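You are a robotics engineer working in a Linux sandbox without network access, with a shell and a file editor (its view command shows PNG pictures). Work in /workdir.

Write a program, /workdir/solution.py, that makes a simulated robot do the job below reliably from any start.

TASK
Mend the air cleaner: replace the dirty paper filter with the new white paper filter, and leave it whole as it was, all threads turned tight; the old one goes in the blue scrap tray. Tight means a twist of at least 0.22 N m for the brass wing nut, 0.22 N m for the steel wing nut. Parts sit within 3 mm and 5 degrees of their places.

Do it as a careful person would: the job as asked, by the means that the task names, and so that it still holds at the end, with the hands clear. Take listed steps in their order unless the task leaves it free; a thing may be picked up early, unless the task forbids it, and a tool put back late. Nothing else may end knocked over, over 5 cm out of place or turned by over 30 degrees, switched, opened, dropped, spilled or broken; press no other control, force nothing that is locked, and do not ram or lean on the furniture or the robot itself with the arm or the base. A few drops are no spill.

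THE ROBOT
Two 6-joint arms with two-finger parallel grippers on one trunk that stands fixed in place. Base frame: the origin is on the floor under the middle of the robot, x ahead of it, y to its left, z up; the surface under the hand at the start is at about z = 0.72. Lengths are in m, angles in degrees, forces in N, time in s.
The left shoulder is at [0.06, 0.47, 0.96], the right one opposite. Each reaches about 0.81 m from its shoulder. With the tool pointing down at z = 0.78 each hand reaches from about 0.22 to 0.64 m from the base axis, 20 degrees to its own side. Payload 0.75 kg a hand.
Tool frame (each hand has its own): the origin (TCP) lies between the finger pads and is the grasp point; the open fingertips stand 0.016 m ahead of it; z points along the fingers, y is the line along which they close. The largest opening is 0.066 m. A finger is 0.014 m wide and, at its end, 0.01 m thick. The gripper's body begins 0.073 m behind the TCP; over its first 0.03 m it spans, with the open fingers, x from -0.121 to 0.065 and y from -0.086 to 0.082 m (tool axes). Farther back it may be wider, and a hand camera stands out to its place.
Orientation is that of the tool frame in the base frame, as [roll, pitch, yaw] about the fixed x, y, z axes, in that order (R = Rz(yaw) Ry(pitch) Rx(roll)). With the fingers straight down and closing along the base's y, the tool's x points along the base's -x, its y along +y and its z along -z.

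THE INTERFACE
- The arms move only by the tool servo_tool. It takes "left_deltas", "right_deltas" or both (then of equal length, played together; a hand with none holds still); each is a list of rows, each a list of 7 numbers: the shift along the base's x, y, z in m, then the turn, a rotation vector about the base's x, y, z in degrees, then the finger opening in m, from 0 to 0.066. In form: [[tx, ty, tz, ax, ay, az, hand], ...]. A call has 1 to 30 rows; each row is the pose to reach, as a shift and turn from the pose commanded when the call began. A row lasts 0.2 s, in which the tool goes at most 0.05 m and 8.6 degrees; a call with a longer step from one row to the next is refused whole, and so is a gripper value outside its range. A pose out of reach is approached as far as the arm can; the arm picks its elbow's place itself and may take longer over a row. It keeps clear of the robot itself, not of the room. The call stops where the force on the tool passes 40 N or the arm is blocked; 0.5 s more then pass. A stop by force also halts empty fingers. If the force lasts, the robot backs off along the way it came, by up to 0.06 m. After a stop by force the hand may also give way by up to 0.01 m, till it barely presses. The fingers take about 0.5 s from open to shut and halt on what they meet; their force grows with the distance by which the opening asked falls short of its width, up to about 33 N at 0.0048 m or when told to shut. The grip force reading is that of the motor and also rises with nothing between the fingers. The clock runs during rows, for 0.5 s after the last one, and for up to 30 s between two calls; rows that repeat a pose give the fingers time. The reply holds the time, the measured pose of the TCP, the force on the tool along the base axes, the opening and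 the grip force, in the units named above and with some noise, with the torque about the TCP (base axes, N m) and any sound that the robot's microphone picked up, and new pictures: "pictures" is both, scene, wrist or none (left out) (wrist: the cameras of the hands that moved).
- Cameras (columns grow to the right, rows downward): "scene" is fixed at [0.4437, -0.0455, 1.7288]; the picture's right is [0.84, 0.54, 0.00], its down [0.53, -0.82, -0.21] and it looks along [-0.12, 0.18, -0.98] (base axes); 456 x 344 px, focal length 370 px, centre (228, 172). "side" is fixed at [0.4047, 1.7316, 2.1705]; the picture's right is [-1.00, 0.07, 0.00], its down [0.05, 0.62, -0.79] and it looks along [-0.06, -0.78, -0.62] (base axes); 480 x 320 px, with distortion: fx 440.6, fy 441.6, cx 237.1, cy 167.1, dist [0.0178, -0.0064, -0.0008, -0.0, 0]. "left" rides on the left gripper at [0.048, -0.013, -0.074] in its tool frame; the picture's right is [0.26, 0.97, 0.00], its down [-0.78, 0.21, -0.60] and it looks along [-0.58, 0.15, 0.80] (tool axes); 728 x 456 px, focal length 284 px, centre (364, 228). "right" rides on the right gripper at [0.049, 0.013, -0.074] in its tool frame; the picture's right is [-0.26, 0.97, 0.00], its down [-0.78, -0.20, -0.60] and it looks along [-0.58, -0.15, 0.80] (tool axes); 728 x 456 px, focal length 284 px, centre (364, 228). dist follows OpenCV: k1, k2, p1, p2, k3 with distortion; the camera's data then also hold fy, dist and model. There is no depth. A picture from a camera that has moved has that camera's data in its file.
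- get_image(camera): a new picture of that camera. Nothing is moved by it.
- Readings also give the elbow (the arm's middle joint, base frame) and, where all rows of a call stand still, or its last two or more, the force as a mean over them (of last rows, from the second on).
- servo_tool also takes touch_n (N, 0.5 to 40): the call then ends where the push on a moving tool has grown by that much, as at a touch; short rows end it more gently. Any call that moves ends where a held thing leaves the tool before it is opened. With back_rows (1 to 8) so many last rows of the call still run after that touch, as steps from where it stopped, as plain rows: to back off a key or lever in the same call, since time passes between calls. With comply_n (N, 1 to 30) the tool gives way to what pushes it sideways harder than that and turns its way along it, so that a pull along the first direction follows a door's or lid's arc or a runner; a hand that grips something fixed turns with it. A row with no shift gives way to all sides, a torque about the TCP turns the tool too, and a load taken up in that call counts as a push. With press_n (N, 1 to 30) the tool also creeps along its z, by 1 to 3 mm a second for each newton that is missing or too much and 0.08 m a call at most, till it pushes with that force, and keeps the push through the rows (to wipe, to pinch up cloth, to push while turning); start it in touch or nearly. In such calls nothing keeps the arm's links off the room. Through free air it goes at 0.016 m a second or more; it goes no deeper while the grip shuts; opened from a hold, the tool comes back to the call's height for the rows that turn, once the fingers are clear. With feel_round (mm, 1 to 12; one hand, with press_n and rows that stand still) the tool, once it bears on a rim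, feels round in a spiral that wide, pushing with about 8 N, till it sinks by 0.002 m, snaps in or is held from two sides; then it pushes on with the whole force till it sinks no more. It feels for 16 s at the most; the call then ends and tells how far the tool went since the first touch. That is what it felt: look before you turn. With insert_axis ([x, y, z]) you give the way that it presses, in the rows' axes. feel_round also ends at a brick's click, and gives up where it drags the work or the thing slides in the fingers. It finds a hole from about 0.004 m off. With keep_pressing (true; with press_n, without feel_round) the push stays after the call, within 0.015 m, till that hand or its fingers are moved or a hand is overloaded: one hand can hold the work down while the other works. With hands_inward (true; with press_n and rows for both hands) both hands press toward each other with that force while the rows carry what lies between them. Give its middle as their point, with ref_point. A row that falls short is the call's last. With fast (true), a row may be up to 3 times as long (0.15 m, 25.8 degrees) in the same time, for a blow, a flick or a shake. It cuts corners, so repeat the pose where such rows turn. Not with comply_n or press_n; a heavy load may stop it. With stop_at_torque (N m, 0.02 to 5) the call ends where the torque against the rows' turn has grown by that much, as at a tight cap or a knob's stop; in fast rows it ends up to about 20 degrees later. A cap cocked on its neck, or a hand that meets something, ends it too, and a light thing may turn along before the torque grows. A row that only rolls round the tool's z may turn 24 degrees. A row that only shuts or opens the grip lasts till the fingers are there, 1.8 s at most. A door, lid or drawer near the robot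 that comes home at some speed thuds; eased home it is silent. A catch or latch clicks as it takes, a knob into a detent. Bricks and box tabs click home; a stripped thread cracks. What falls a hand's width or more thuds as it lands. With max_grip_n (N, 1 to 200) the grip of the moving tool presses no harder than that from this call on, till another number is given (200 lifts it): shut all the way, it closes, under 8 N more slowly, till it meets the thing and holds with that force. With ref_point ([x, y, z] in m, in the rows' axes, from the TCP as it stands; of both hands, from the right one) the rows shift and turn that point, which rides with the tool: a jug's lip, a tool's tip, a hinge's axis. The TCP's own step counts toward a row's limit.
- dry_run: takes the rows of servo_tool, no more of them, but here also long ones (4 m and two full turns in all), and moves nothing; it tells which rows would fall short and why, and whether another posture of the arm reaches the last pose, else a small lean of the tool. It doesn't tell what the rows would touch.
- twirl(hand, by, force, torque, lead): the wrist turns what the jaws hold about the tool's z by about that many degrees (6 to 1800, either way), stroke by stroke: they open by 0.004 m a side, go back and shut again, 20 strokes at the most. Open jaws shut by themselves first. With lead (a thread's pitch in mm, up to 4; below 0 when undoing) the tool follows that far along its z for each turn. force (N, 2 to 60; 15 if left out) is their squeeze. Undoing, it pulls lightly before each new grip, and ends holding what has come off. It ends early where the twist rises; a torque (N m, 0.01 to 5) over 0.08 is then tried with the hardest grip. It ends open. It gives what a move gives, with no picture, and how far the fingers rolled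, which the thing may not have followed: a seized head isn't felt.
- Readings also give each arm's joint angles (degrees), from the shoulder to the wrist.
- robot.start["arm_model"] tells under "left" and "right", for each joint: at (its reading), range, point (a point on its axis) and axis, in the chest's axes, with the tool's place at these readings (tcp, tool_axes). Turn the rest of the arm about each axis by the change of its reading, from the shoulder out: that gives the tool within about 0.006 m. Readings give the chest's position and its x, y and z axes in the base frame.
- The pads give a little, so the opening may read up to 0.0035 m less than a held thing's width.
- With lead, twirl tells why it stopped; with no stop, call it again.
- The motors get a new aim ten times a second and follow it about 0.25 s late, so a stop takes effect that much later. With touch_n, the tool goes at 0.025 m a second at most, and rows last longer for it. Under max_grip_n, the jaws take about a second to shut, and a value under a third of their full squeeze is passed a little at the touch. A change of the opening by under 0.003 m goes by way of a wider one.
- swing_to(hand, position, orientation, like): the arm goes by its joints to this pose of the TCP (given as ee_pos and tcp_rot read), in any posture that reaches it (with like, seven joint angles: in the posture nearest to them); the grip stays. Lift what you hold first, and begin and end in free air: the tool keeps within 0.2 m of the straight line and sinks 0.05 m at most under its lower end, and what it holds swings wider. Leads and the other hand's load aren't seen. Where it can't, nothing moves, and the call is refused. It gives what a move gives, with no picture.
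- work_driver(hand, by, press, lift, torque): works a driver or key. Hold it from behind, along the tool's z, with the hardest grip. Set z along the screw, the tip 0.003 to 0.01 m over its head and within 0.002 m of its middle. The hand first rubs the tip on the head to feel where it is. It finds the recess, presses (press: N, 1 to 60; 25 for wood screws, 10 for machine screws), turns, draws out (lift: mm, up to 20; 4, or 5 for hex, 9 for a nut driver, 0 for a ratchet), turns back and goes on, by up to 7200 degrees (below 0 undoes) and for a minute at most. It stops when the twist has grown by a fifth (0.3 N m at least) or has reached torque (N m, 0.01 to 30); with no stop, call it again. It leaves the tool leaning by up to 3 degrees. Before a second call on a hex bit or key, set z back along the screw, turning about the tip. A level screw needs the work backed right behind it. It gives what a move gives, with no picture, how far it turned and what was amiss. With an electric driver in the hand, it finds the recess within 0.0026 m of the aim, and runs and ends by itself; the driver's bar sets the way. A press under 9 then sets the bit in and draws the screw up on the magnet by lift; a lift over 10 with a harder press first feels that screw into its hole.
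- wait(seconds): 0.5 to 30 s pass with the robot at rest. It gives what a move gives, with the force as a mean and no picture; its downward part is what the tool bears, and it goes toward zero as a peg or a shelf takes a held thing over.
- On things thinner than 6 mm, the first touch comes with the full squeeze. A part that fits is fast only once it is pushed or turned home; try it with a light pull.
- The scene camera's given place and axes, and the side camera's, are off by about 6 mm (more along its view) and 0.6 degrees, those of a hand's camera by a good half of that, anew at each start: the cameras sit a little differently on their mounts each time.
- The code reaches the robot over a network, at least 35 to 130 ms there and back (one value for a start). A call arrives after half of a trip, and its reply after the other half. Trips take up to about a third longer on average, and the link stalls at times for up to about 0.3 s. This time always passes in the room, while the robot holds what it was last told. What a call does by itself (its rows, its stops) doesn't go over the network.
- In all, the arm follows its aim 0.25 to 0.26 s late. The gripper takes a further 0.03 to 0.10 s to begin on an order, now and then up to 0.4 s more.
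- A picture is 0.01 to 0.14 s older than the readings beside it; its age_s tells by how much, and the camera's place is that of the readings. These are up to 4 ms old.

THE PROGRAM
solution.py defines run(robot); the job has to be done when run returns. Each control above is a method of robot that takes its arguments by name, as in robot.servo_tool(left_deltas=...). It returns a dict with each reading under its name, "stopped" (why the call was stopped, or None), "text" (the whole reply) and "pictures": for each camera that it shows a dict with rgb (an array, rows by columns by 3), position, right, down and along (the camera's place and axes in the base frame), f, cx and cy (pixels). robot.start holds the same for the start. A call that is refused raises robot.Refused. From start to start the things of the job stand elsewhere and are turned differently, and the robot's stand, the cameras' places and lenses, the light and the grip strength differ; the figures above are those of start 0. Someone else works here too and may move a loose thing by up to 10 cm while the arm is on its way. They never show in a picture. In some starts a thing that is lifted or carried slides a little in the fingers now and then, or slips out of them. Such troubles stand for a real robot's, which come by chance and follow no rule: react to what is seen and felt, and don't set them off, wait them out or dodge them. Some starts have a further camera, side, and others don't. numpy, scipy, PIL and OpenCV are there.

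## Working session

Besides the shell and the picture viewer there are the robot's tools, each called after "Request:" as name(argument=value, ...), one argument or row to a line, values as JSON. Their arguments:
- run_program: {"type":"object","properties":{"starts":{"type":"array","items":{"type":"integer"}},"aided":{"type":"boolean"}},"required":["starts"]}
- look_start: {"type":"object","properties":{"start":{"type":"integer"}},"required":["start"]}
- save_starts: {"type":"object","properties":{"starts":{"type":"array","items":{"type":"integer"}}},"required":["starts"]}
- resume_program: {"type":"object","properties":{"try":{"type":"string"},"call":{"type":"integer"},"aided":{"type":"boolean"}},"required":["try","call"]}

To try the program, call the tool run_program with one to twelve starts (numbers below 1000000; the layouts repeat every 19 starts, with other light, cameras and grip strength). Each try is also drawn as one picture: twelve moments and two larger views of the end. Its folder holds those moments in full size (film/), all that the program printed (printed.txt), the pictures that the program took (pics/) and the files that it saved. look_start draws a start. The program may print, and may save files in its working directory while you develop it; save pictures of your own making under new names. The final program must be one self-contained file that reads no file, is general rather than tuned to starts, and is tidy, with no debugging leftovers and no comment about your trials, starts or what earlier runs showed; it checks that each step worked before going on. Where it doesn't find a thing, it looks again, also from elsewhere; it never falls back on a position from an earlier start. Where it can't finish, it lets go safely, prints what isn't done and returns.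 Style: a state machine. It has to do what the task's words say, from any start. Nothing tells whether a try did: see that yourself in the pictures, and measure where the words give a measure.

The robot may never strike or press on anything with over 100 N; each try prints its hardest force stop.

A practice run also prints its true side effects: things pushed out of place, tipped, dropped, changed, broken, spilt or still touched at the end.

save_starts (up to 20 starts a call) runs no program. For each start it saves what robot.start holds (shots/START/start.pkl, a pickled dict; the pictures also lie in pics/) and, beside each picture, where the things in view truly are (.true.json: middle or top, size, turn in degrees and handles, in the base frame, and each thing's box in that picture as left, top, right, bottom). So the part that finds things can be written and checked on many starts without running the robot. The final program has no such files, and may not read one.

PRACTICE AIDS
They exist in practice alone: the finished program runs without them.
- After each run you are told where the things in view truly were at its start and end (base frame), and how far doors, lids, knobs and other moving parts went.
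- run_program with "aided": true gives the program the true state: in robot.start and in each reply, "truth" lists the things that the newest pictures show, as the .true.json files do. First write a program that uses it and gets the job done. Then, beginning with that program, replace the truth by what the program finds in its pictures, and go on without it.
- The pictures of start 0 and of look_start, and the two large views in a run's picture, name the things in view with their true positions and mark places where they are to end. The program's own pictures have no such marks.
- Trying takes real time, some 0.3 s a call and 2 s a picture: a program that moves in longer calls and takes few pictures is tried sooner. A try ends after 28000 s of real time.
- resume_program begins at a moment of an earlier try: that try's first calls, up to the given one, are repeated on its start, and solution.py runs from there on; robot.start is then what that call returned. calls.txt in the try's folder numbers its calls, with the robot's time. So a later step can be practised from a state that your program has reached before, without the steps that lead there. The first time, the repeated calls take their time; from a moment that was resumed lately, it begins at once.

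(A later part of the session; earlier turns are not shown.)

```bash
cd /workdir; cat src/j_job.py
```

```text
# ---------------------------------------------------------------- the job

TIGHT_TWIST = 0.45  # N m beyond the wrist's own friction
MOST_TROUBLES = 6  # with any one part


class State(Enum):
    SURVEY = auto()
    CHOOSE = auto()
    GRASP = auto()
    UNSCREW = auto()
    LIFT_OFF = auto()
    SET_DOWN = auto()
    PICK_UP = auto()
    PUT_ON = auto()
    TIGHTEN = auto()
    CHECK = auto()
    RECOVER = auto()
    LEAVE = auto()
    END = auto()


class Job:
    """The state machine. Each state is a method that returns the next state or raises Trouble."""

    def __init__(self, robot):
        self.link = Link(robot)
        self.hands = [Hand(self.link, side) for side in ("left", "right")]
        self.cleaner, self.bench = Cleaner(), Bench()
        self.planner = Planner(self.hands, self.cleaner, self.bench)
        self.tray = self.part = self.plan = self.first_scene = None
        self.finished = set()  # the parts that are where they are to end
        self.troubles = Counter()
        self.surveyed = False
        self.state = self.failed = State.SURVEY

    @property
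    def hand(self):
        return self.plan.hand

    @property
    def fitting(self):
        return OLD_FILTER in self.finished

    def step(self):
        try:
            self.state = getattr(self, self.state.name.lower())()
        except Trouble as trouble:
            print(f"{self.state.name}: {trouble}")
            self.troubles[self.part] += 1
            self.surveyed = False
            if self.state is not State.RECOVER:
                self.failed = self.state
            self.state = State.LEAVE if self.troubles[self.part] > MOST_TROUBLES else State.RECOVER

    # ------------------------------------------------------------ looking round and choosing

    def survey(self):
        """Finds the cleaner, the tray and the loose parts whose places aren't known, and maps the bench."""
        for hand in self.hands:
            hand.rest()
        self.surveyed = True
        scene = View(self.link.call("get_image", camera="scene")["pictures"]["scene"])
        if self.first_scene is None:
            rough = found(standing_fits(scene, self.cleaner.thing, Pose([0.45, 0, BENCH_Z]), 0.42, 0.003))
            if rough is None:
                raise Trouble("the cleaner is not to be seen")
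            self.cleaner.pose = Pose(rough.pos, about_z(rough.yaw))
        lost = self.forget(self.part)
        views = []
        for hand in reversed(self.hands):
            self.use(hand)
            for ahead, aside in ((-0.03, 0.14), (0.06, 0.3)):
                point = self.cleaner.pose.pos + [ahead, aside * hand.outward, 0.3]
                hand.go(hand.chain.eased(grasp_pose(point, 0, 0)))
                if ahead < 0 and lost and self.cleaner.bears(hand, lost):
                    return State.CHOOSE
                views.append(self.inspect(hand) if ahead < 0 else hand.look())
        if self.first_scene is None:
            self.first_scene = scene
            scene.camera = scene.camera.shifted((self.cleaner.pose.pos - rough.pos) * [1, 1, 0])
        scene.camera = self.first_scene.camera
        if not self.fitting:
            self.tray = self.sighting([scene] + views, TRAY) or self.tray
            if self.tray is None:
                raise Trouble("the tray is not to be seen")
        for part in (NEW_FILTER, *TAKING_ORDER):
            if part not in (*self.cleaner.parts, *self.bench.standing, *self.finished):
                self.bench.standing[part] = self.search(part, scene, views)
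        self.bench.draw([scene] + views, self.cleaner.pose)
        return State.CHOOSE

    def forget(self, part):
        """Gives up what is known of an unfinished part's place. Returns the part if it may be on the stud."""
        if part is None or part in self.finished or self.bench.standing.pop(part, None):
            return None
        self.cleaner.parts.pop(part, None)
        return part

    def sighting(self, views, thing):
        """The pose in which a thing seems to stand anywhere on the bench, going by some pictures, or None."""
        middle = Pose([*self.cleaner.pose.pos[:2], BENCH_Z])
        pose = found(entry for view in views for entry in standing_fits(view, thing, middle, 0.45))
        return pose and Pose([*pose.pos[:2], BENCH_Z], about_z(pose.yaw))

    def search(self, part, scene, views):
        """Finds a loose part. It looks from close by wherever the bench has changed, wherever the part seems to be
        and round the cleaner, first with the nearer hand and then with the other."""
        middle = self.cleaner.pose.pos
        points = self.bench.changes(self.first_scene, scene, middle)[:5]
        if pose := self.sighting(views + [scene], part):
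            points.append(pose.pos)
        for rank in range(len(self.hands)):
            fits = (entry for point in points + [middle] for entry in self.look_over(point, rank, part))
            if pose := found(fits, 0.78 if part.is_round else 0.7, 0.86):
                return pose
        raise Trouble(f"the {part.name} is not to be seen")

    def look_over(self, point, rank, part):
        """Fits of a part round a point, as one of the hands sees it from above."""
        hand = sorted(self.hands, key=lambda hand: np.linalg.norm(point - hand.chain.shoulder))[rank]
        heading = hand.chain.azimuth(point)
        over = hand.chain.eased(grasp_pose([*point[:2], BENCH_Z] + about_z(heading) @ [-0.045, 0, 0.235], heading, 0))
        if hand.chain.reaches(over):
            self.use(hand)
            hand.go(over)
            for pose, support in loose_fits(hand.look(), part, point, 0.09):
                others = [self.cleaner.pose, *self.bench.standing.values()]
                if all(np.linalg.norm((pose.at(part.middle) - other.pos)[:2]) > part.radius for other in others):
                    yield pose, support

    def choose(self):
        """Picks the next part, the hand for it and its way."""
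        on = self.cleaner.parts
        if not self.surveyed:
            return State.SURVEY
        if self.fitting:
            self.part = next((part for part in FITTING_ORDER if part not in self.finished), None)
        else:
            self.part = next((part for part in TAKING_ORDER if part in on), OLD_FILTER)
        if self.part is None:
            return State.LEAVE
        if self.fitting and self.part in on and self.cleaner.seats(self.part) and \
                (self.part.is_round or self.failed is State.CHECK):
            return State.CHECK
        self.plan = self.plan_for(self.part) or self.plan_round_about(self.part)
        if self.plan is None:
            raise Trouble(f"no hand can take the {self.part.name} to its next place")
        return State.GRASP if self.part in on else State.PICK_UP

    def spots_for(self, part):
        if part is OLD_FILTER:
            return self.tray.at(grid([0, -0.012, 0.012], [0, -0.012, 0.012], [0.004]))
        return self.bench.spots(part, self.cleaner.pose, self.kept_free())

    def plan_for(self, part):
        """The direct way for a part, if there is one."""
        if part is NEW_FILTER or self.fitting:
            return self.planner.to_cleaner(part)
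        return self.planner.to_bench(part, self.spots_for(part))

    def plan_round_about(self, part):
        """A way to a spot from which the other hand, or the same in another posture, can take a part on."""
        takers = list(self.planner.at_cleaner(part))
        if part is OLD_FILTER:
            takers = [(hand, lean) for hand in self.hands for lean in (20, 30, 0)
                      if self.planner.at_bench(hand, lean, part, self.spots_for(part))]
        return self.planner.to_takers(part, self.bench.spots(part, self.cleaner.pose, self.kept_free()), takers)

    def kept_free(self):
        """Points that the hands will need for the two filters while the other parts stand on the bench."""
        points = np.zeros((0, 3))
        for part in (OLD_FILTER, NEW_FILTER):
            plan = part not in self.finished and part is not self.part and self.plan_for(part)
            for stop in (plan.take, plan.leave) if plan else ():
                if stop.spot is not None:
                    tool = grasp_pose(stop.spot + UP * part.pad, stop.heading, plan.lean)
                    points = np.vstack([points, tool.at(hand_outline(WIDE))])
        return points

    def use(self, hand):
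        for other in self.hands:
            if other is not hand:
                other.rest()

    def inspect(self, hand):
        """Looks at the cleaner, and farther round its place if it isn't there."""
        view = self.cleaner.inspect(hand)
        if view is None:
            if pose := found(standing_fits(hand.look(), self.cleaner.thing, self.cleaner.pose, 0.13, 0.008)):
                self.cleaner.pose = pose
                view = self.cleaner.inspect(hand)
        if view is None:
            raise Trouble("the cleaner is not where it was")
        return view

    def see_on_cleaner(self):
        self.inspect(self.hand)
        part, pose = self.part, self.cleaner.parts[self.part]
        if part.pitch:
            pose = Pose(UP * np.clip(pose.pos[2] - 0.001, part.seat, part.seat + part.travel), about_z(pose.yaw))
        return self.cleaner.pose @ pose

    def see_on_bench(self):
        pose = found(fits_near(self.hand.look(), self.part, self.bench.standing[self.part]))
        if pose is None:
            raise Trouble(f"the {self.part.name} is not where it was")
        self.bench.standing[self.part] = pose
        return pose

    # ------------------------------------------------------------ taking hold

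    def take_hold(self, pose, see):
        """Closes in on a part, looking again on the way down, and grips it."""
        hand, part = self.hand, self.part
        self.use(hand)
        hand.opening = part.opening
        way, above = self.way_off(pose), part.height - part.pad + 0.014 if part.is_round else 0.012
        if self.plan.take.slanting:
            above += 0.015
        first = max(0.07, BENCH_Z + STUD_TOP + 0.03 - pose.at(UP * part.pad)[2]) if part in self.cleaner.parts else 0.09
        for gap in [first, above + 0.02] + [above] * 4:
            goal = hand.chain.eased(self.grasp_at(pose).shifted(way * gap), 0.595)
            (hand.go if gap == first else hand.move)(goal)
            before, pose = pose, see()
            if np.linalg.norm(pose.pos - before.pos) > 0.025:
                raise Trouble(f"the {part.name} has been moved")
            if gap == above and np.linalg.norm(pose.pos - before.pos) < 0.004:
                break
        else:
            raise Trouble(f"the {part.name} is seen at a new place each time")
        point = pose.at(UP * part.pad)
        hand.trim(PAD, point + way * ((hand.pose.at(PAD) - point) @ way), 0.001)
        hand.slide(Pose(point - hand.pose.rot @ PAD, hand.pose.rot), 0.008)
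        if (hand.pose.at(PAD) - point) @ way > 0.005:
            raise Trouble(f"the fingers do not get down beside the {part.name}")
        hand.trim(PAD, point, 0.0006, 0.002 if part.is_round else 0.0011)
        hand.grip(0, part.squeeze)
        self.correct_grip()
        hand.part, hand.hold = part, hand.pose.inverse() @ pose
        hand.hold.pos[1] = 0
        hand.relax()

    def correct_grip(self):
        """Takes a nut anew, higher or lower, where the fingers have closed on what is under it or over it."""
        hand, part = self.hand, self.part
        for _ in range(0 if part.is_round else 3):
            if hand.grips(part):
                break
            target = hand.pose.at(PAD) + UP * np.copysign(0.0025, hand.read("width") - part.width)
            hand.grip(part.opening)
            hand.trim(PAD, target, 0.0008, 0.001)
            hand.grip(0, part.squeeze)
        if not hand.grips(part):
            raise Trouble(f"the fingers did not close on the {part.name} as they should")

    def grasp_at(self, pose):
        heading = self.plan.take.heading
        spin = wrap(pose.yaw - heading, 180) if self.part.pitch and self.part in self.cleaner.parts else 0
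        return grasp_pose(pose.at(UP * self.part.pad), heading, self.plan.lean, spin, pose.axis if pose.tilted else UP)

    def way_off(self, pose):
        """The direction from which the hand comes to a part."""
        return -self.grasp_at(pose).axis if self.plan.take.slanting else UP

    def carry_on(self):
        self.hand.see_hold(self.hand.look())
        return State.PUT_ON if self.plan.leave.spot is None else State.SET_DOWN

    def grasp(self):
        """Grips the uppermost part on the cleaner."""
        self.take_hold(self.cleaner.place_of(self.part), self.see_on_cleaner)
        del self.cleaner.parts[self.part]
        if self.part.is_round:
            return State.LIFT_OFF
        return State.TIGHTEN if self.fitting and self.failed is not State.CHECK else State.UNSCREW

    def pick_up(self):
        hand, part = self.hand, self.part
        self.take_hold(self.bench.standing[part], self.see_on_bench)
        way = unit(self.way_off(self.bench.standing.pop(part)) + 0.2 * UP)
        hand.move(hand.pose.shifted(way * 0.03 / way[2]), step=0.01)
        return self.carry_on()

    def let_go(self):
        """Opens the fingers and draws them off upward. Returns where the part was left."""
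        hand = self.hand
        pose, hand.part = hand.part and hand.held, None
        hand.relax()
        hand.grip(self.part.opening)
        hand.move(hand.raised(hand.pose, min(hand.pose.pos[2] + 0.035, 1.0)), step=0.008)
        return pose

    # ------------------------------------------------------------ nuts

    def regrip(self, roll, rise):
        """Takes the nut, which has risen so far from its seat, anew half a turn further back. The hand is kept
        on its axis, and takes it the deeper the more room there is under it."""
        hand, nut = self.hand, self.part
        height = self.cleaner.pose.pos[2] + nut.seat + nut.pad + 0.7 * np.clip(rise, 0, nut.travel)
        middle = hand.chain.forward(hand.command - hand.lag.mean(0)).pos
        shift = 0.3 * (hand.pose.pos - middle) * [1, 1, 0]
        shift[2] = np.clip(0.5 * (height - hand.pose.at(PAD)[2]), -0.0015, 0.0015)
        rows = [(1.04 * roll * share, 0, nut.opening) for share in np.linspace(0, 1, 10)]
        hand.spin(rows + [(roll, 1, nut.opening)] * 2 + [(roll, 1, 0)], shift, max_grip_n=nut.squeeze)
        self.correct_grip()

    def turn_to(self, roll, pace, torque):
        """Turns the held nut till the last joint is at an angle. Returns whether a stop on torque ended that."""
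        change = roll - self.hand.command[ROLL]
        shares = np.linspace(0, 1, int(abs(change) / pace) + 2)[1:]
        return self.hand.spin([(change * share, 0, 0) for share in shares], stop_at_torque=torque)

    def unscrew(self):
        """Turns a nut off its thread, slowly at first and wherever it runs stiffly."""
        hand, nut = self.hand, self.part
        rises = np.arange(min(self.height - nut.seat, nut.travel), nut.travel + 1.6 * nut.pitch, nut.pitch / 2)
        for stroke, rise in enumerate(rises):
            if stroke:
                self.regrip(180, rise)
            end = 0 if rise == rises[-1] else -90
            if (stroke < 2 or self.turn_to(end, 22, 0.25)) and self.turn_to(end, 8, 0.8):
                raise Trouble(f"the {nut.name} jams")
        hand.hold = hand.pose.inverse() @ self.cleaner.pose @ Pose(UP * (nut.seat + nut.travel))
        hand.hold.pos[:2] = 0
        return State.LIFT_OFF

    def tighten(self):
        """Runs the held nut down its thread and turns it tight."""
        hand, nut = self.hand, self.part
        rise, friction = min(self.height - nut.seat, nut.travel), []
        for _ in range(int(2 * nut.travel / nut.pitch) + 8):
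            stopped = self.turn_to(90, 9, 0.1)
            idle = float(np.clip(np.median(friction or [0.1]), 0.03, 0.2))
            if (stopped or hand.twist > idle + 0.12) and self.creep(idle):
                break
            friction.append(hand.twist)
            if hand.command[ROLL] > 70:
                rise -= nut.pitch / 2
                self.regrip(-180, rise)
        else:
            raise Trouble(f"the {nut.name} does not come tight")
        hand.grip(nut.opening)
        self.let_go()
        return State.CHECK

    def creep(self, idle):
        """Turns on in small steps till the twist is high enough. Returns False if the nut still runs freely."""
        hand, free = self.hand, 0
        while free < 3 and hand.command[ROLL] < 165:
            missing = idle + TIGHT_TWIST - hand.twist
            if missing < 0:
                return True
            free = free + 1 if hand.twist < idle + 0.05 else 0
            hand.spin([(min(0.8 + 7 * missing, 3.5), 0, 0)] * 2)
        return False

    # ------------------------------------------------------------ along the stud

    def on_axis(self, height, offset=(0, 0)):
        """The point for the held part's origin at a height on the cleaner."""
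        filter_on = self.part is SLEEVE and (self.cleaner.parts.get(OLD_FILTER) or self.cleaner.parts.get(NEW_FILTER))
        middle = filter_on.pos[:2] if filter_on else np.zeros(2)
        return self.cleaner.pose.at([*(middle + offset), height])

    @property
    def height(self):
        """How high the held part's origin is on the cleaner."""
        return self.hand.held.pos[2] - self.cleaner.pose.pos[2]

    def slide_to(self, height, step=0.007):
        return self.hand.slide(self.hand.carrying(self.on_axis(height), self.hand.pose.rot), step)

    def pass_gate(self, gate, mouth, way):
        """Takes the held part up (way 1) or down (-1) through the place where it fits closely."""
        hand, part = self.hand, self.part
        round_about = 1.3 * part.play * circle(1.0, 0, 6)[0][[0, 2, 4, 1, 3, 5], :2]
        for offset in np.vstack([np.zeros((3, 2)), round_about]):
            hand.move(hand.carrying(self.on_axis(gate - way * 0.0045, offset), hand.pose.rot), step=0.005)
            self.cleaner.inspect(hand, 0.006)
            point = hand.hold.at(UP * mouth)
            hand.trim(point, self.on_axis(gate + mouth, offset), min(0.0005, 0.35 * part.play))
            hand.dip(point, gate + way * 0.008 - self.height)
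            if way * (self.height - gate) > 0.003:
                return
        raise Trouble(f"the {part.name} does not pass along the stud")

    def lift_off(self):
        """Lifts the held part off the stud."""
        hand, part = self.hand, self.part
        if self.plan.take.slanting:
            hand.move(hand.carrying(self.on_axis(self.height + 0.012), hand.pose.rot), step=0.002, learn=False)
        self.cleaner.inspect(hand, 0.006)
        if part is SLEEVE and self.height + part.height < part.gate:
            self.pass_gate(part.gate - part.height - 0.002, part.height, 1)
        if not self.slide_to(STUD_TOP + 0.012):
            raise Trouble(f"the {part.name} does not come off")
        return self.carry_on()

    def put_on(self):
        """Takes the held part down the stud to its seat, or a nut to the start of its thread."""
        hand, part, plan = self.hand, self.part, self.plan
        rot = grasp_pose(np.zeros(3), plan.leave.heading, plan.lean).rot
        if part.is_round:
            aside = unit(rot[:, 1] * [1, 1, 0]) * 0.11
            aside *= np.sign(aside @ (hand.chain.shoulder - self.cleaner.pose.pos))
            hand.go(hand.chain.eased(hand.carrying(self.on_axis(STUD_TOP + 0.025) + aside, rot)))
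            self.inspect(hand)
        hand.go(hand.chain.eased(hand.carrying(self.on_axis(STUD_TOP + 0.025), rot), 0.595))
        if part.is_round:
            self.cleaner.inspect(hand, 0.008)
        else:
            self.inspect(hand)
        hand.move(hand.carrying(self.on_axis(STUD_TOP + 0.01), rot), step=0.01)
        for height in [h for h in (0.155, 0.125, part.gate + 0.008) if part.gate + 0.007 < h < STUD_TOP]:
            if not self.slide_to(height):
                raise Trouble(f"the {part.name} meets something over the cleaner")
            self.cleaner.inspect(hand, 0.008)
        self.pass_gate(part.gate, part.mouth, -1)
        rest = part.seat + part.travel
        if self.height < rest + 0.012 or self.slide_to(rest + 0.01):
            self.slide_to(rest - 0.007, 0.004)
        if self.height > rest + (0.0045 if part.pitch else 0.014):
            raise Trouble(f"the {part.name} does not go down to its seat")
        if part.pitch:
            hand.relax()
            return State.TIGHTEN
        self.let_go()
        return State.CHECK

    def check(self):
        """Sees that the part just fitted sits where it belongs."""
        hand = next(hand for hand in self.hands if not hand.resting)
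        if not (self.cleaner.bears(hand, self.part) and self.cleaner.seats(self.part)):
            raise Trouble(f"the {self.part.name} is not on its seat")
        self.finished.add(self.part)
        return State.CHOOSE

    # ------------------------------------------------------------ on the bench

    def set_down(self):
        """Stands the held part on its spot, the dirty filter in the tray."""
        hand, part, spot = self.hand, self.part, self.plan.leave.spot
        scrap = part is OLD_FILTER and np.linalg.norm(spot - self.tray.pos) < 0.025
        rot = grasp_pose(np.zeros(3), self.plan.leave.heading, self.plan.lean).rot
        hand.go(hand.carrying(spot + UP * 0.055, rot))
        view = hand.look()
        hand.see_hold(view)
        if scrap:
            tray = find_tray(view.behind(part.shape, hand.held), self.tray, 0.03)
            if tray is None:
                raise Trouble("the tray is not where it was")
            spot = spot + (tray.pos - self.tray.pos) * [1, 1, 0]
        hand.move(hand.carrying(spot + UP * 0.04, rot))
        if not hand.slide(hand.carrying(spot + UP * 0.012, rot), 0.01):
            raise Trouble(f"something is in the way of the {part.name}")
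        if hand.slide(hand.carrying(spot - UP * 0.02, rot), 0.003):
            raise Trouble(f"nothing bears the {part.name}")
        self.bench.standing[part] = Pose(self.let_go().pos)
        if abs(self.plan.lean) > STEEP:
            return State.SURVEY
        pose = self.see_on_bench()
        if scrap:
            if hand.look().behind(part.shape, pose).share(pose.at(circle(0.036, 0.002)[0]), NO_SHIFT, blue)[0] < 0.7:
                raise Trouble(f"the {part.name} is not in the tray")
            self.finished.add(part)
        return State.CHOOSE

    # ------------------------------------------------------------ trouble and the end

    def recover(self):
        """Gets the hand out of trouble. A part that it still holds is tried again or put down; else all is looked
        at anew."""
        hand = self.plan and self.hand
        if hand and hand.has_part:
            on_stud = np.linalg.norm((hand.held.pos - self.cleaner.pose.pos)[:2]) < 0.015 and self.height < STUD_TOP
            if self.failed is State.PUT_ON and (not on_stud or self.slide_to(STUD_TOP + 0.012)):
                return State.PUT_ON if self.troubles[self.part] % 2 else self.find_other_spot()
            if not on_stud:
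                return self.find_other_spot()
            if self.part.is_round:
                self.slide_to(self.part.seat - 0.007)
        if hand and not hand.resting:
            self.let_go()
        return State.SURVEY

    def find_other_spot(self):
        if self.plan.leave.spot is not None:
            self.bench.shun(self.plan.leave.spot)
        spots = self.bench.spots(self.part, self.cleaner.pose, self.kept_free())
        leave = self.planner.at_bench(self.hand, self.plan.lean, self.part, spots)
        if leave is None:
            raise Trouble(f"there is no room for the {self.part.name}")
        self.plan.leave = leave
        return State.SET_DOWN

    def leave(self):
        """Puts down whatever is still held, takes the hands away and tells what isn't done."""
        for hand in self.hands:
            with suppress(Trouble):
                if not (hand.has_part and hand.slide(hand.pose.shifted(UP * (BENCH_Z - 0.02 - hand.held.pos[2])), 0.008)):
                    hand.part = None
                    hand.grip(WIDE)
                    hand.rest()
        missing = [part.name for part in (OLD_FILTER, *FITTING_ORDER) if part not in self.finished]
        print("not done: " + ", ".join(missing) if missing else "the air cleaner is mended")
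        return State.END


def run(robot):
    job = Job(robot)
    while job.state is not State.END:
        job.step()
```

```bash
cd /workdir; cat src/a_base.py src/b_view.py src/c_fingers.py
```

```text
import copy
from collections import Counter
from contextlib import suppress
from dataclasses import dataclass
from enum import Enum, auto
from functools import cache
from itertools import islice

import cv2
import numpy as np
from scipy.spatial.transform import Rotation

UP = np.array([0.0, 0.0, 1.0])


# ---------------------------------------------------------------- geometry

def turn(vector):
    """Rotation matrix of a rotation vector in radians."""
    return cv2.Rodrigues(np.asarray(vector, float))[0]


def turn_vector(matrix):
    return Rotation.from_matrix(matrix).as_rotvec()


def about_z(degrees):
    return turn(UP * np.radians(degrees))


def about_y(degrees):
    return turn([0, np.radians(degrees), 0])


def unit(v):
    return v / np.maximum(np.linalg.norm(v, axis=-1, keepdims=True), 1e-12)


def wrap(angle, period=360.0):
    return (angle + period / 2) % period - period / 2


def bearing(v):
    return float(np.degrees(np.arctan2(v[1], v[0])))


def angle_between(a, b):
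    return float(np.degrees(np.arccos(np.clip(unit(a) @ unit(b), -1, 1))))


def tilt_onto(a, b):
    """The smallest rotation that takes direction a to direction b."""
    return turn(unit(np.cross(a, b)) * np.radians(angle_between(a, b)))


def in_batches(function, rows, size):
    return np.concatenate([function(batch) for batch in np.array_split(rows, len(rows) // size + 1)])


class Pose:
    def __init__(self, pos=(0, 0, 0), rot=None):
        self.pos = np.array(pos, float)
        self.rot = np.eye(3) if rot is None else np.array(rot, float)

    def __matmul__(self, other):
        return Pose(self.at(other.pos), self.rot @ other.rot)

    def at(self, points):
        return np.asarray(points, float) @ self.rot.T + self.pos

    def inverse(self):
        return Pose(-self.pos @ self.rot, self.rot.T)

    def shifted(self, step):
        return Pose(self.pos + step, self.rot)

    def turned(self, rot, pivot):
        return Pose(pivot + rot @ (self.pos - pivot), rot @ self.rot)

    @property
    def axis(self):
        return self.rot[:, 2]

    @property
    def tilted(self):
        return angle_between(self.axis, UP) > 7

    @property
    def yaw(self):
        return bearing(self.rot[:, 0])


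# ---------------------------------------------------------------- pictures

SKIN = 0.0002
NO_SHIFT = np.zeros((1, 3))


class View:
    """A picture with its camera's pose. `blind` marks the pixels covered by the robot's own fingers,
    and `screen` is whatever else is known to stand in the way."""

    def __init__(self, picture):
        self.rgb = np.ascontiguousarray(picture["rgb"][:, :, :3]).astype(np.uint8)
        axes = np.array([picture["right"], picture["down"], picture["along"]], float).T
        self.camera = Pose(picture["position"], Rotation.from_matrix(axes).as_matrix())
        self.focal = np.array([picture["f"], picture.get("fy", picture["f"])], float)
        self.centre = np.array([picture["cx"], picture["cy"]], float) - 0.5
        self.soft = cv2.GaussianBlur(self.rgb.astype(np.float32), (0, 0), 0.7)
        self.blind = np.zeros(self.rgb.shape[:2], np.uint8)
        self.screen = Shape()
        self._slopes = {}

    def behind(self, shape, pose):
        view = copy.copy(self)
        view.screen = self.screen + shape.placed(pose)
        return view

    def project(self, points):
        local = (points - self.camera.pos) @ self.camera.rot
        return local[..., :2] / np.maximum(local[..., 2:], 1e-3) * self.focal + self.centre

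    def clear(self, pixels, margin=3):
        rows, cols = self.blind.shape
        x, y = np.round(pixels[..., 0]).astype(int), np.round(pixels[..., 1]).astype(int)
        inside = (x >= margin) & (x < cols - margin) & (y >= margin) & (y < rows - margin)
        return inside & (self.blind[np.clip(y, 0, rows - 1), np.clip(x, 0, cols - 1)] == 0)

    def sample(self, pixels, image=None):
        """Values at a two-dimensional array of pixels."""
        return cv2.remap(self.soft if image is None else image, pixels.astype(np.float32), None, cv2.INTER_LINEAR,
                         borderMode=cv2.BORDER_REPLICATE)

    def shows(self, points, colour):
        """Which of a two-dimensional array of points lie on pixels of a colour."""
        return colour(*np.moveaxis(self.sample(self.project(points)), -1, 0))

    def share(self, points, shifts, colour):
        """For each shift of some points, the share of those in view that have a colour."""
        def of_batch(batch):
            moved = points + batch[:, None]
            hidden = self.screen.hides(moved.reshape(-1, 3), self.camera.pos).reshape(len(batch), -1)
            seen = self.clear(self.project(moved), 0) & ~hidden
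            return (self.shows(moved, colour) & seen).sum(1) / np.maximum(seen.sum(1), 3)
        return in_batches(of_batch, shifts, 4000)

    def edge_field(self, blur):
        """Edge directions as doubled-angle vectors, of length near 1 at any clear edge."""
        if blur not in self._slopes:
            tone = cv2.GaussianBlur(np.log(self.soft + 30), (0, 0), 0.6)
            gx, gy = (cv2.Sobel(tone, cv2.CV_32F, *d, scale=1 / 8) for d in ((1, 0), (0, 1)))
            field = np.dstack([(gx * gx - gy * gy).mean(2), 2 * (gx * gy).mean(2)])
            size = np.linalg.norm(field, axis=2, keepdims=True)
            field = field / (size + 0.06 ** 2) * (self.blind == 0)[:, :, None]
            self._slopes[blur] = cv2.GaussianBlur(field.astype(np.float32), (0, 0), blur)
        return self._slopes[blur]


class Tube:
    """An upright cylinder, with a bore if one is given. `shows` names the edges that stand out."""

    def __init__(self, radius, low, high, bore=0.0, shows="top foot sides bore"):
        self.radius, self.low, self.high, self.bore, self.shows = radius, low, high, bore, shows.split()

    def edges(self, eye):
        """Points on the edges as seen from the eye, and the edges' directions."""
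        rings = {"top": (self.radius, self.high), "foot": (self.radius, self.low),
                 "bore": (self.bore, self.high), "depth": (self.bore, self.low)}
        edges = [circle(*rings[name]) for name in self.shows if name in rings and rings[name][0] > 0]
        distance = np.hypot(*eye[:2])
        if "sides" in self.shows and distance > 1.1 * self.radius:
            for side in (-1, 1):
                angle = np.arctan2(eye[1], eye[0]) + side * np.arccos(self.radius / distance)
                foot = self.radius * np.array([np.cos(angle), np.sin(angle), 0])
                edges.append(line(foot + UP * self.low, foot + UP * self.high))
        return edges

    def hides(self, points, eye):
        ray = eye - points
        rise = np.where(np.abs(ray[:, 2]) < 1e-9, 1e-9, ray[:, 2])
        ends = np.sort(np.clip((np.array([[self.low + SKIN], [self.high - SKIN]]) - points[:, 2]) / rise, 0, 1), axis=0)
        nearest = -(points[:, :2] * ray[:, :2]).sum(1) / np.maximum((ray[:, :2] ** 2).sum(1), 1e-12)
        shares = np.vstack([ends, np.clip(nearest, *ends)])
        gaps = np.linalg.norm(points[:, :2] + shares[:, :, None] * ray[:, :2], axis=2)
        margin = np.where(shares * np.linalg.norm(ray, axis=1) > 0.012, 0.0008, -SKIN)
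        in_bore = np.all(gaps[:2] < self.bore - margin[:2], axis=0) & (self.bore > 0)
        return (ends[1] > ends[0]) & (gaps[2] < self.radius + margin[2]) & ~in_bore


class Dome:
    """A rounded shoulder, given as rings of (radius, height). Only its outline stands out."""

    def __init__(self, *rings):
        self.radii, self.heights = np.array(rings).T

    def edges(self, eye):
        out, along = circle(1.0, 0)
        beyond, over = (out @ eye)[:, None] - self.radii[:-1], eye[2] - self.heights
        bands = beyond * np.diff(self.heights) > over[:-1] * np.diff(self.radii)
        facing = np.pad(bands, ((0, 0), (1, 1)), constant_values=(over[0] < 0, over[-1] > 0))
        at, ring = np.nonzero(np.diff(facing))
        return [(out[at] * self.radii[ring, None] + UP * self.heights[ring, None], along[at])]

    def hides(self, points, eye):
        return np.any([Tube(radius - 2 * SKIN, self.heights[0], height).hides(points, eye)
                       for radius, height in zip(self.radii[1:], self.heights[1:])], axis=0)


class Slab:
    """A convex polygon, its corners in counter-clockwise order, drawn out between two heights."""

    def __init__(self, corners, low, high):
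        corners = np.asarray(corners, float)
        self.bottom, self.top = (np.column_stack([corners, np.full(len(corners), z)]) for z in (low, high))
        self.normals = np.vstack([unit(np.cross(np.roll(self.top, -1, 0) - self.top, UP)), UP, -UP])
        self.offsets = np.r_[(self.normals[:-2] * self.top).sum(1), high, -low]

    def edges(self, eye):
        """Points on the slab's outline as seen from the eye, and the outline's directions."""
        *sides, top, bottom = self.normals @ eye > self.offsets
        edges = []
        for i, side in enumerate(sides):
            for face, corners in ((top, self.top), (bottom, self.bottom)):
                if face != side:
                    edges.append(line(corners[i], corners[(i + 1) % len(sides)]))
            if side != sides[i - 1]:
                edges.append(line(self.bottom[i], self.top[i]))
        return edges

    def hides(self, points, eye):
        outside = points @ self.normals.T - self.offsets + SKIN
        leaving = (eye - points) @ self.normals.T
        shares = -outside / np.where(np.abs(leaving) < 1e-12, 1e-12, leaving)
        return np.where(leaving < 0, shares, 0).max(1).clip(0) < np.where(leaving >= 0, shares, 1).min(1)


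def line(a, b, count=None):
    count = count or int(np.clip(np.linalg.norm(b - a) / 0.0017, 2, 14))
    return a + (b - a) * ((np.arange(count) + 0.5) / count)[:, None], np.tile(unit(b - a), (count, 1))


def circle(radius, z, count=None):
    count = count or (16 if radius < 0.0055 else 32 if radius < 0.015 else 64)
    angles = np.linspace(0, 2 * np.pi, count, endpoint=False)
    out = np.column_stack([np.cos(angles), np.sin(angles), 0 * angles])
    return out * radius + UP * z, np.cross(UP, out)


class Shape:
    """Named solids, each with its pose, that may hide each other."""

    def __init__(self, *pieces):
        self.pieces = [(name, solid, pose[0] if pose else Pose()) for name, solid, *pose in pieces]

    def __add__(self, other):
        return Shape(*self.pieces, *other.pieces)

    def placed(self, pose):
        return Shape(*[(name, solid, pose @ own) for name, solid, own in self.pieces])

    @property
    def names(self):
        return [name for name, _, _ in self.pieces]

    def edges(self, eye, names=None):
        edges = [(pose.at(points), along @ pose.rot.T)
                 for name, solid, pose in self.pieces if names is None or name in names
                 for points, along in solid.edges(pose.inverse().at(eye))]
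        return [np.concatenate(column) for column in zip(*edges)]

    def hides(self, points, eye):
        hidden = np.zeros(len(points), bool)
        for _, solid, pose in self.pieces:
            hidden |= solid.hides(pose.inverse().at(points), pose.inverse().at(eye))
        return hidden


def trace(view, shape, pose, parts=None):
    """A shape's visible edge points in the base frame, and their directions."""
    eye = pose.inverse().at(view.camera.pos)
    points, along = shape.edges(eye, parts)
    keep = ~shape.hides(points, eye) & ~view.screen.hides(pose.at(points), view.camera.pos)
    return pose.at(points[keep]), along[keep] @ pose.rot.T


def picture_normals(view, points, along):
    pixels = view.project(points)
    tangent = unit(view.project(points + along * 1e-4) - pixels)
    return pixels, tangent[..., ::-1] * [1, -1]


def nearest_edges(view, pixels, normals, reach):
    """For each pixel, the distance along its normal to the best edge, and that edge's clearness."""
    t = np.arange(-reach - 1, reach + 1.01, 0.5)
    line = pixels[:, None] + t[None, :, None] * normals[:, None]
    side = (normals[:, ::-1] * [1, -1])[:, None]
    profile = sum(view.sample(line + side * s) for s in (-1.2, 0, 1.2)) / 3
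    slope = np.linalg.norm(profile[:, 2:] - profile[:, :-2], axis=2)
    before, here, after = slope[:, :-2], slope[:, 1:-1], slope[:, 2:]
    strength = here / (profile[:, 2:-2].mean(2) + 30)
    score = ((here >= before) & (here > after) & view.clear(line[:, 2:-2], 1)) * strength / (strength + 0.1)
    k = np.argmax(score * np.exp(-0.5 * (t[2:-2] / (0.8 * reach)) ** 2), axis=1)
    pick = np.arange(len(k)), k
    bend = np.minimum(before[pick] - 2 * here[pick] + after[pick], -1e-6)
    offset = t[2:-2][k] + 0.5 * np.clip(0.5 * (before[pick] - after[pick]) / bend, -1, 1)
    return offset, np.clip(score[pick] * 3 - 0.25, 0, 1)


def fit(view, shape, pose, pivot, shift_sd, turn_sd, reaches=(5, 3, 2, 2), parts=None, prior=None):
    """Moves a shape onto the picture's edges. The spreads (m, degrees; one value or one for each of
    the shape's own axes) say how far it may stray from the prior pose. Returns the pose and its
    support: the share of its points that lie on an edge."""
    prior = prior or pose
    spread = np.r_[np.broadcast_to(shift_sd, 3), np.radians(np.broadcast_to(turn_sd, 3))] + 1e-7
    support = 0.0
    for reach in reaches:
        points, along = trace(view, shape, pose, parts)
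        pixels, normals = picture_normals(view, points, along)
        seen = view.clear(pixels)
        if seen.sum() < 6:
            return pose, 0.0
        points, pixels, normals = points[seen], pixels[seen], normals[seen]
        offset, clearness = nearest_edges(view, pixels, normals, reach)
        arm = points - pose.at(pivot)
        motions = list(prior.rot.T) + [np.cross(axis, arm) for axis in prior.rot.T]
        slopes = np.column_stack([((view.project(points + m * 1e-5) - pixels) * normals).sum(1) * 1e5
                                  for m in motions])
        strayed = np.r_[(pose.at(pivot) - prior.at(pivot)) @ prior.rot,
                        turn_vector(pose.rot @ prior.rot.T) @ prior.rot]
        step = np.zeros(6)
        for width in np.geomspace(reach, max(0.6, reach / 4), 5):
            weight = clearness / (1 + ((offset - slopes @ step) / width) ** 2) ** 2
            step = np.linalg.solve((slopes.T * weight) @ slopes + np.diag(spread ** -2.0),
                                   (slopes.T * weight) @ offset - strayed / spread ** 2)
        pose = pose.turned(turn(prior.rot @ step[3:]), pose.at(pivot)).shifted(prior.rot @ step[:3])
        support = float(np.mean((np.abs(offset - slopes @ step) < 1.0) & (clearness > 0.2)))
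    return pose, support


def best_of(fits, enough=0.88):
    """The best of a series of (pose, support), which is broken off at one that is good enough."""
    best = None, 0.0
    for pose, support in fits:
        if support > best[1]:
            best = pose, support
        if support > enough:
            break
    return best


def found(fits, least=0.6, enough=0.8):
    """The pose of the best of some fits, or None if it has less than the least support."""
    pose, support = best_of(fits, enough)
    return pose if support > least else None


def agreement(view, points, along, blur):
    """How well sets of edge points (sets, points, 3) lie along the picture's edges, one score a set."""
    pixels, normals = picture_normals(view, points, along)
    doubled = np.stack([normals[..., 0] ** 2 - normals[..., 1] ** 2, 2 * normals[..., 0] * normals[..., 1]], -1)
    return ((view.sample(pixels, view.edge_field(blur)) * doubled).sum(-1) * view.clear(pixels, 0)).mean(1)


def grid(*axes):
    return np.stack(np.meshgrid(*axes, indexing="ij"), -1).reshape(-1, len(axes))


def span(half, step):
    count = int(np.ceil(half / step))
    return np.arange(-count, count + 1) * step


def best_shifts(view, shape, pose, shifts, parts=None, blur=1.5):
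    """The shape at each of the shifts, best first, with its score."""
    points, along = trace(view, shape, pose, parts)
    if len(points) == 0:
        return shifts, np.zeros(len(shifts))
    scores = in_batches(lambda batch: agreement(view, points + batch[:, None], along, blur), shifts, 300)
    order = np.argsort(-scores)
    return shifts[order], scores[order]


def likely_poses(view, shape, pose, shifts, apart, parts=None, count=3):
    """The few shifts of a pose in which a shape lies best on the picture's edges, some way apart."""
    ranked = best_shifts(view, shape, pose, shifts, parts)[0]
    for _ in range(count):
        if len(ranked):
            yield pose.shifted(ranked[0])
            ranked = ranked[np.linalg.norm(ranked - ranked[0], axis=1) > apart]


def sight_shifts(view, point, across, depth, depth_step=0.004):
    """A grid of shifts across and along the line of sight to a point, about two pixels apart."""
    sight = point - view.camera.pos
    step = 2.0 * np.linalg.norm(sight) / view.focal[0]
    axes = tilt_onto(view.camera.axis, sight) @ view.camera.rot
    return grid(span(across, step), span(across, step), span(depth, depth_step)) @ axes.T


def best_turn(view, shape, pose, pivot, degrees, parts, blur=1.5):
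    """The pose, turned about the pivot by up to so many degrees, in which the parts fit best."""
    points, along = trace(view, shape, pose, parts)
    if len(points) == 0:
        return pose
    centre = pose.at(pivot)
    vectors = np.radians(grid(span(degrees, 0.7), span(degrees, 0.7), span(degrees, 1.5))) @ pose.rot.T
    turns = Rotation.from_rotvec(vectors).as_matrix().transpose(0, 2, 1)
    scores = in_batches(lambda batch: agreement(view, (points - centre) @ batch + centre, along @ batch, blur), turns, 300)
    return pose.turned(turns[np.argmax(scores)].T, centre)


# ---------------------------------------------------------------- the robot's own fingers

TIP_Z = 0.0163
TIP_NEAR_X, TIP_FAR_X = 0.0072, -0.0026


class Fingers:
    """The fingers' edges that a hand camera sees."""

    def __init__(self, opening):
        self.opening = opening

    def edges(self, eye):
        edges = []
        for side in (-1, 1):
            near = np.array([TIP_NEAR_X, side * self.opening / 2, TIP_Z])
            far = np.array([TIP_FAR_X, side * self.opening / 2, TIP_Z])
            edges.append(line(0.9 * near + 0.1 * far, 0.1 * near + 0.9 * far, 8))
            back = np.array([-0.361, side * 0.1, -1])
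            edges.append(line(far + back * 0.002, far + back * 0.04, 16))
            near, back = near + [0, side * 0.0021, 0], np.array([0.2045, side * 0.429, -1])
            edges.append(line(near + back * 0.002, near + back * 0.028, 16))
        return edges

    def hides(self, points, eye):
        return np.zeros(len(points), bool)


def finger_mask(view, tool, opening):
    """The pixels that the fingers cover, with a small margin."""
    mask = np.zeros(view.blind.shape, np.uint8)
    for side in (-1, 1):
        corners = np.array([[TIP_NEAR_X, 0, TIP_Z], [TIP_FAR_X, 0, TIP_Z], [TIP_NEAR_X, 0.0021, TIP_Z],
                            [-0.0315, 0.008, -0.064], [0.012, 0, -0.02], [0.0146, 0.0176, -0.02],
                            [0.022, 0.004, -0.025], [0.024, 0.035, -0.032], [0.02, 0.06, -0.05],
                            [0.01, 0.0, -0.06], [0.0, 0.06, -0.06]])
        pixels = view.project(tool.at((corners + [0, opening / 2, 0]) * [1, side, 1]))
        for piece in (pixels[[0, 1, 2, 3, 4, 5, 9]], pixels[3:]):
            cv2.fillConvexPoly(mask, cv2.convexHull(np.clip(piece, -4000, 4000).astype(np.int32)), 1)
    return cv2.dilate(mask, np.ones((5, 5), np.uint8))


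def find_fingers(view, tool, opening):
    """Where the fingers show in a hand camera's picture, as the pose of the tool; None if unclear."""
    shape = Shape(("fingers", Fingers(opening)))
    shifts, _ = best_shifts(view, shape, tool, sight_shifts(view, tool.at([0, 0, 0.012]), 0.012, 0.018, 0.0015),
                            blur=1.0)
    eye = tool.inverse().at(view.camera.pos)
    pose, support = fit(view, shape, tool.shifted(shifts[0]), eye, 0.005, 0.3)
    return pose if support > 0.7 else None
```

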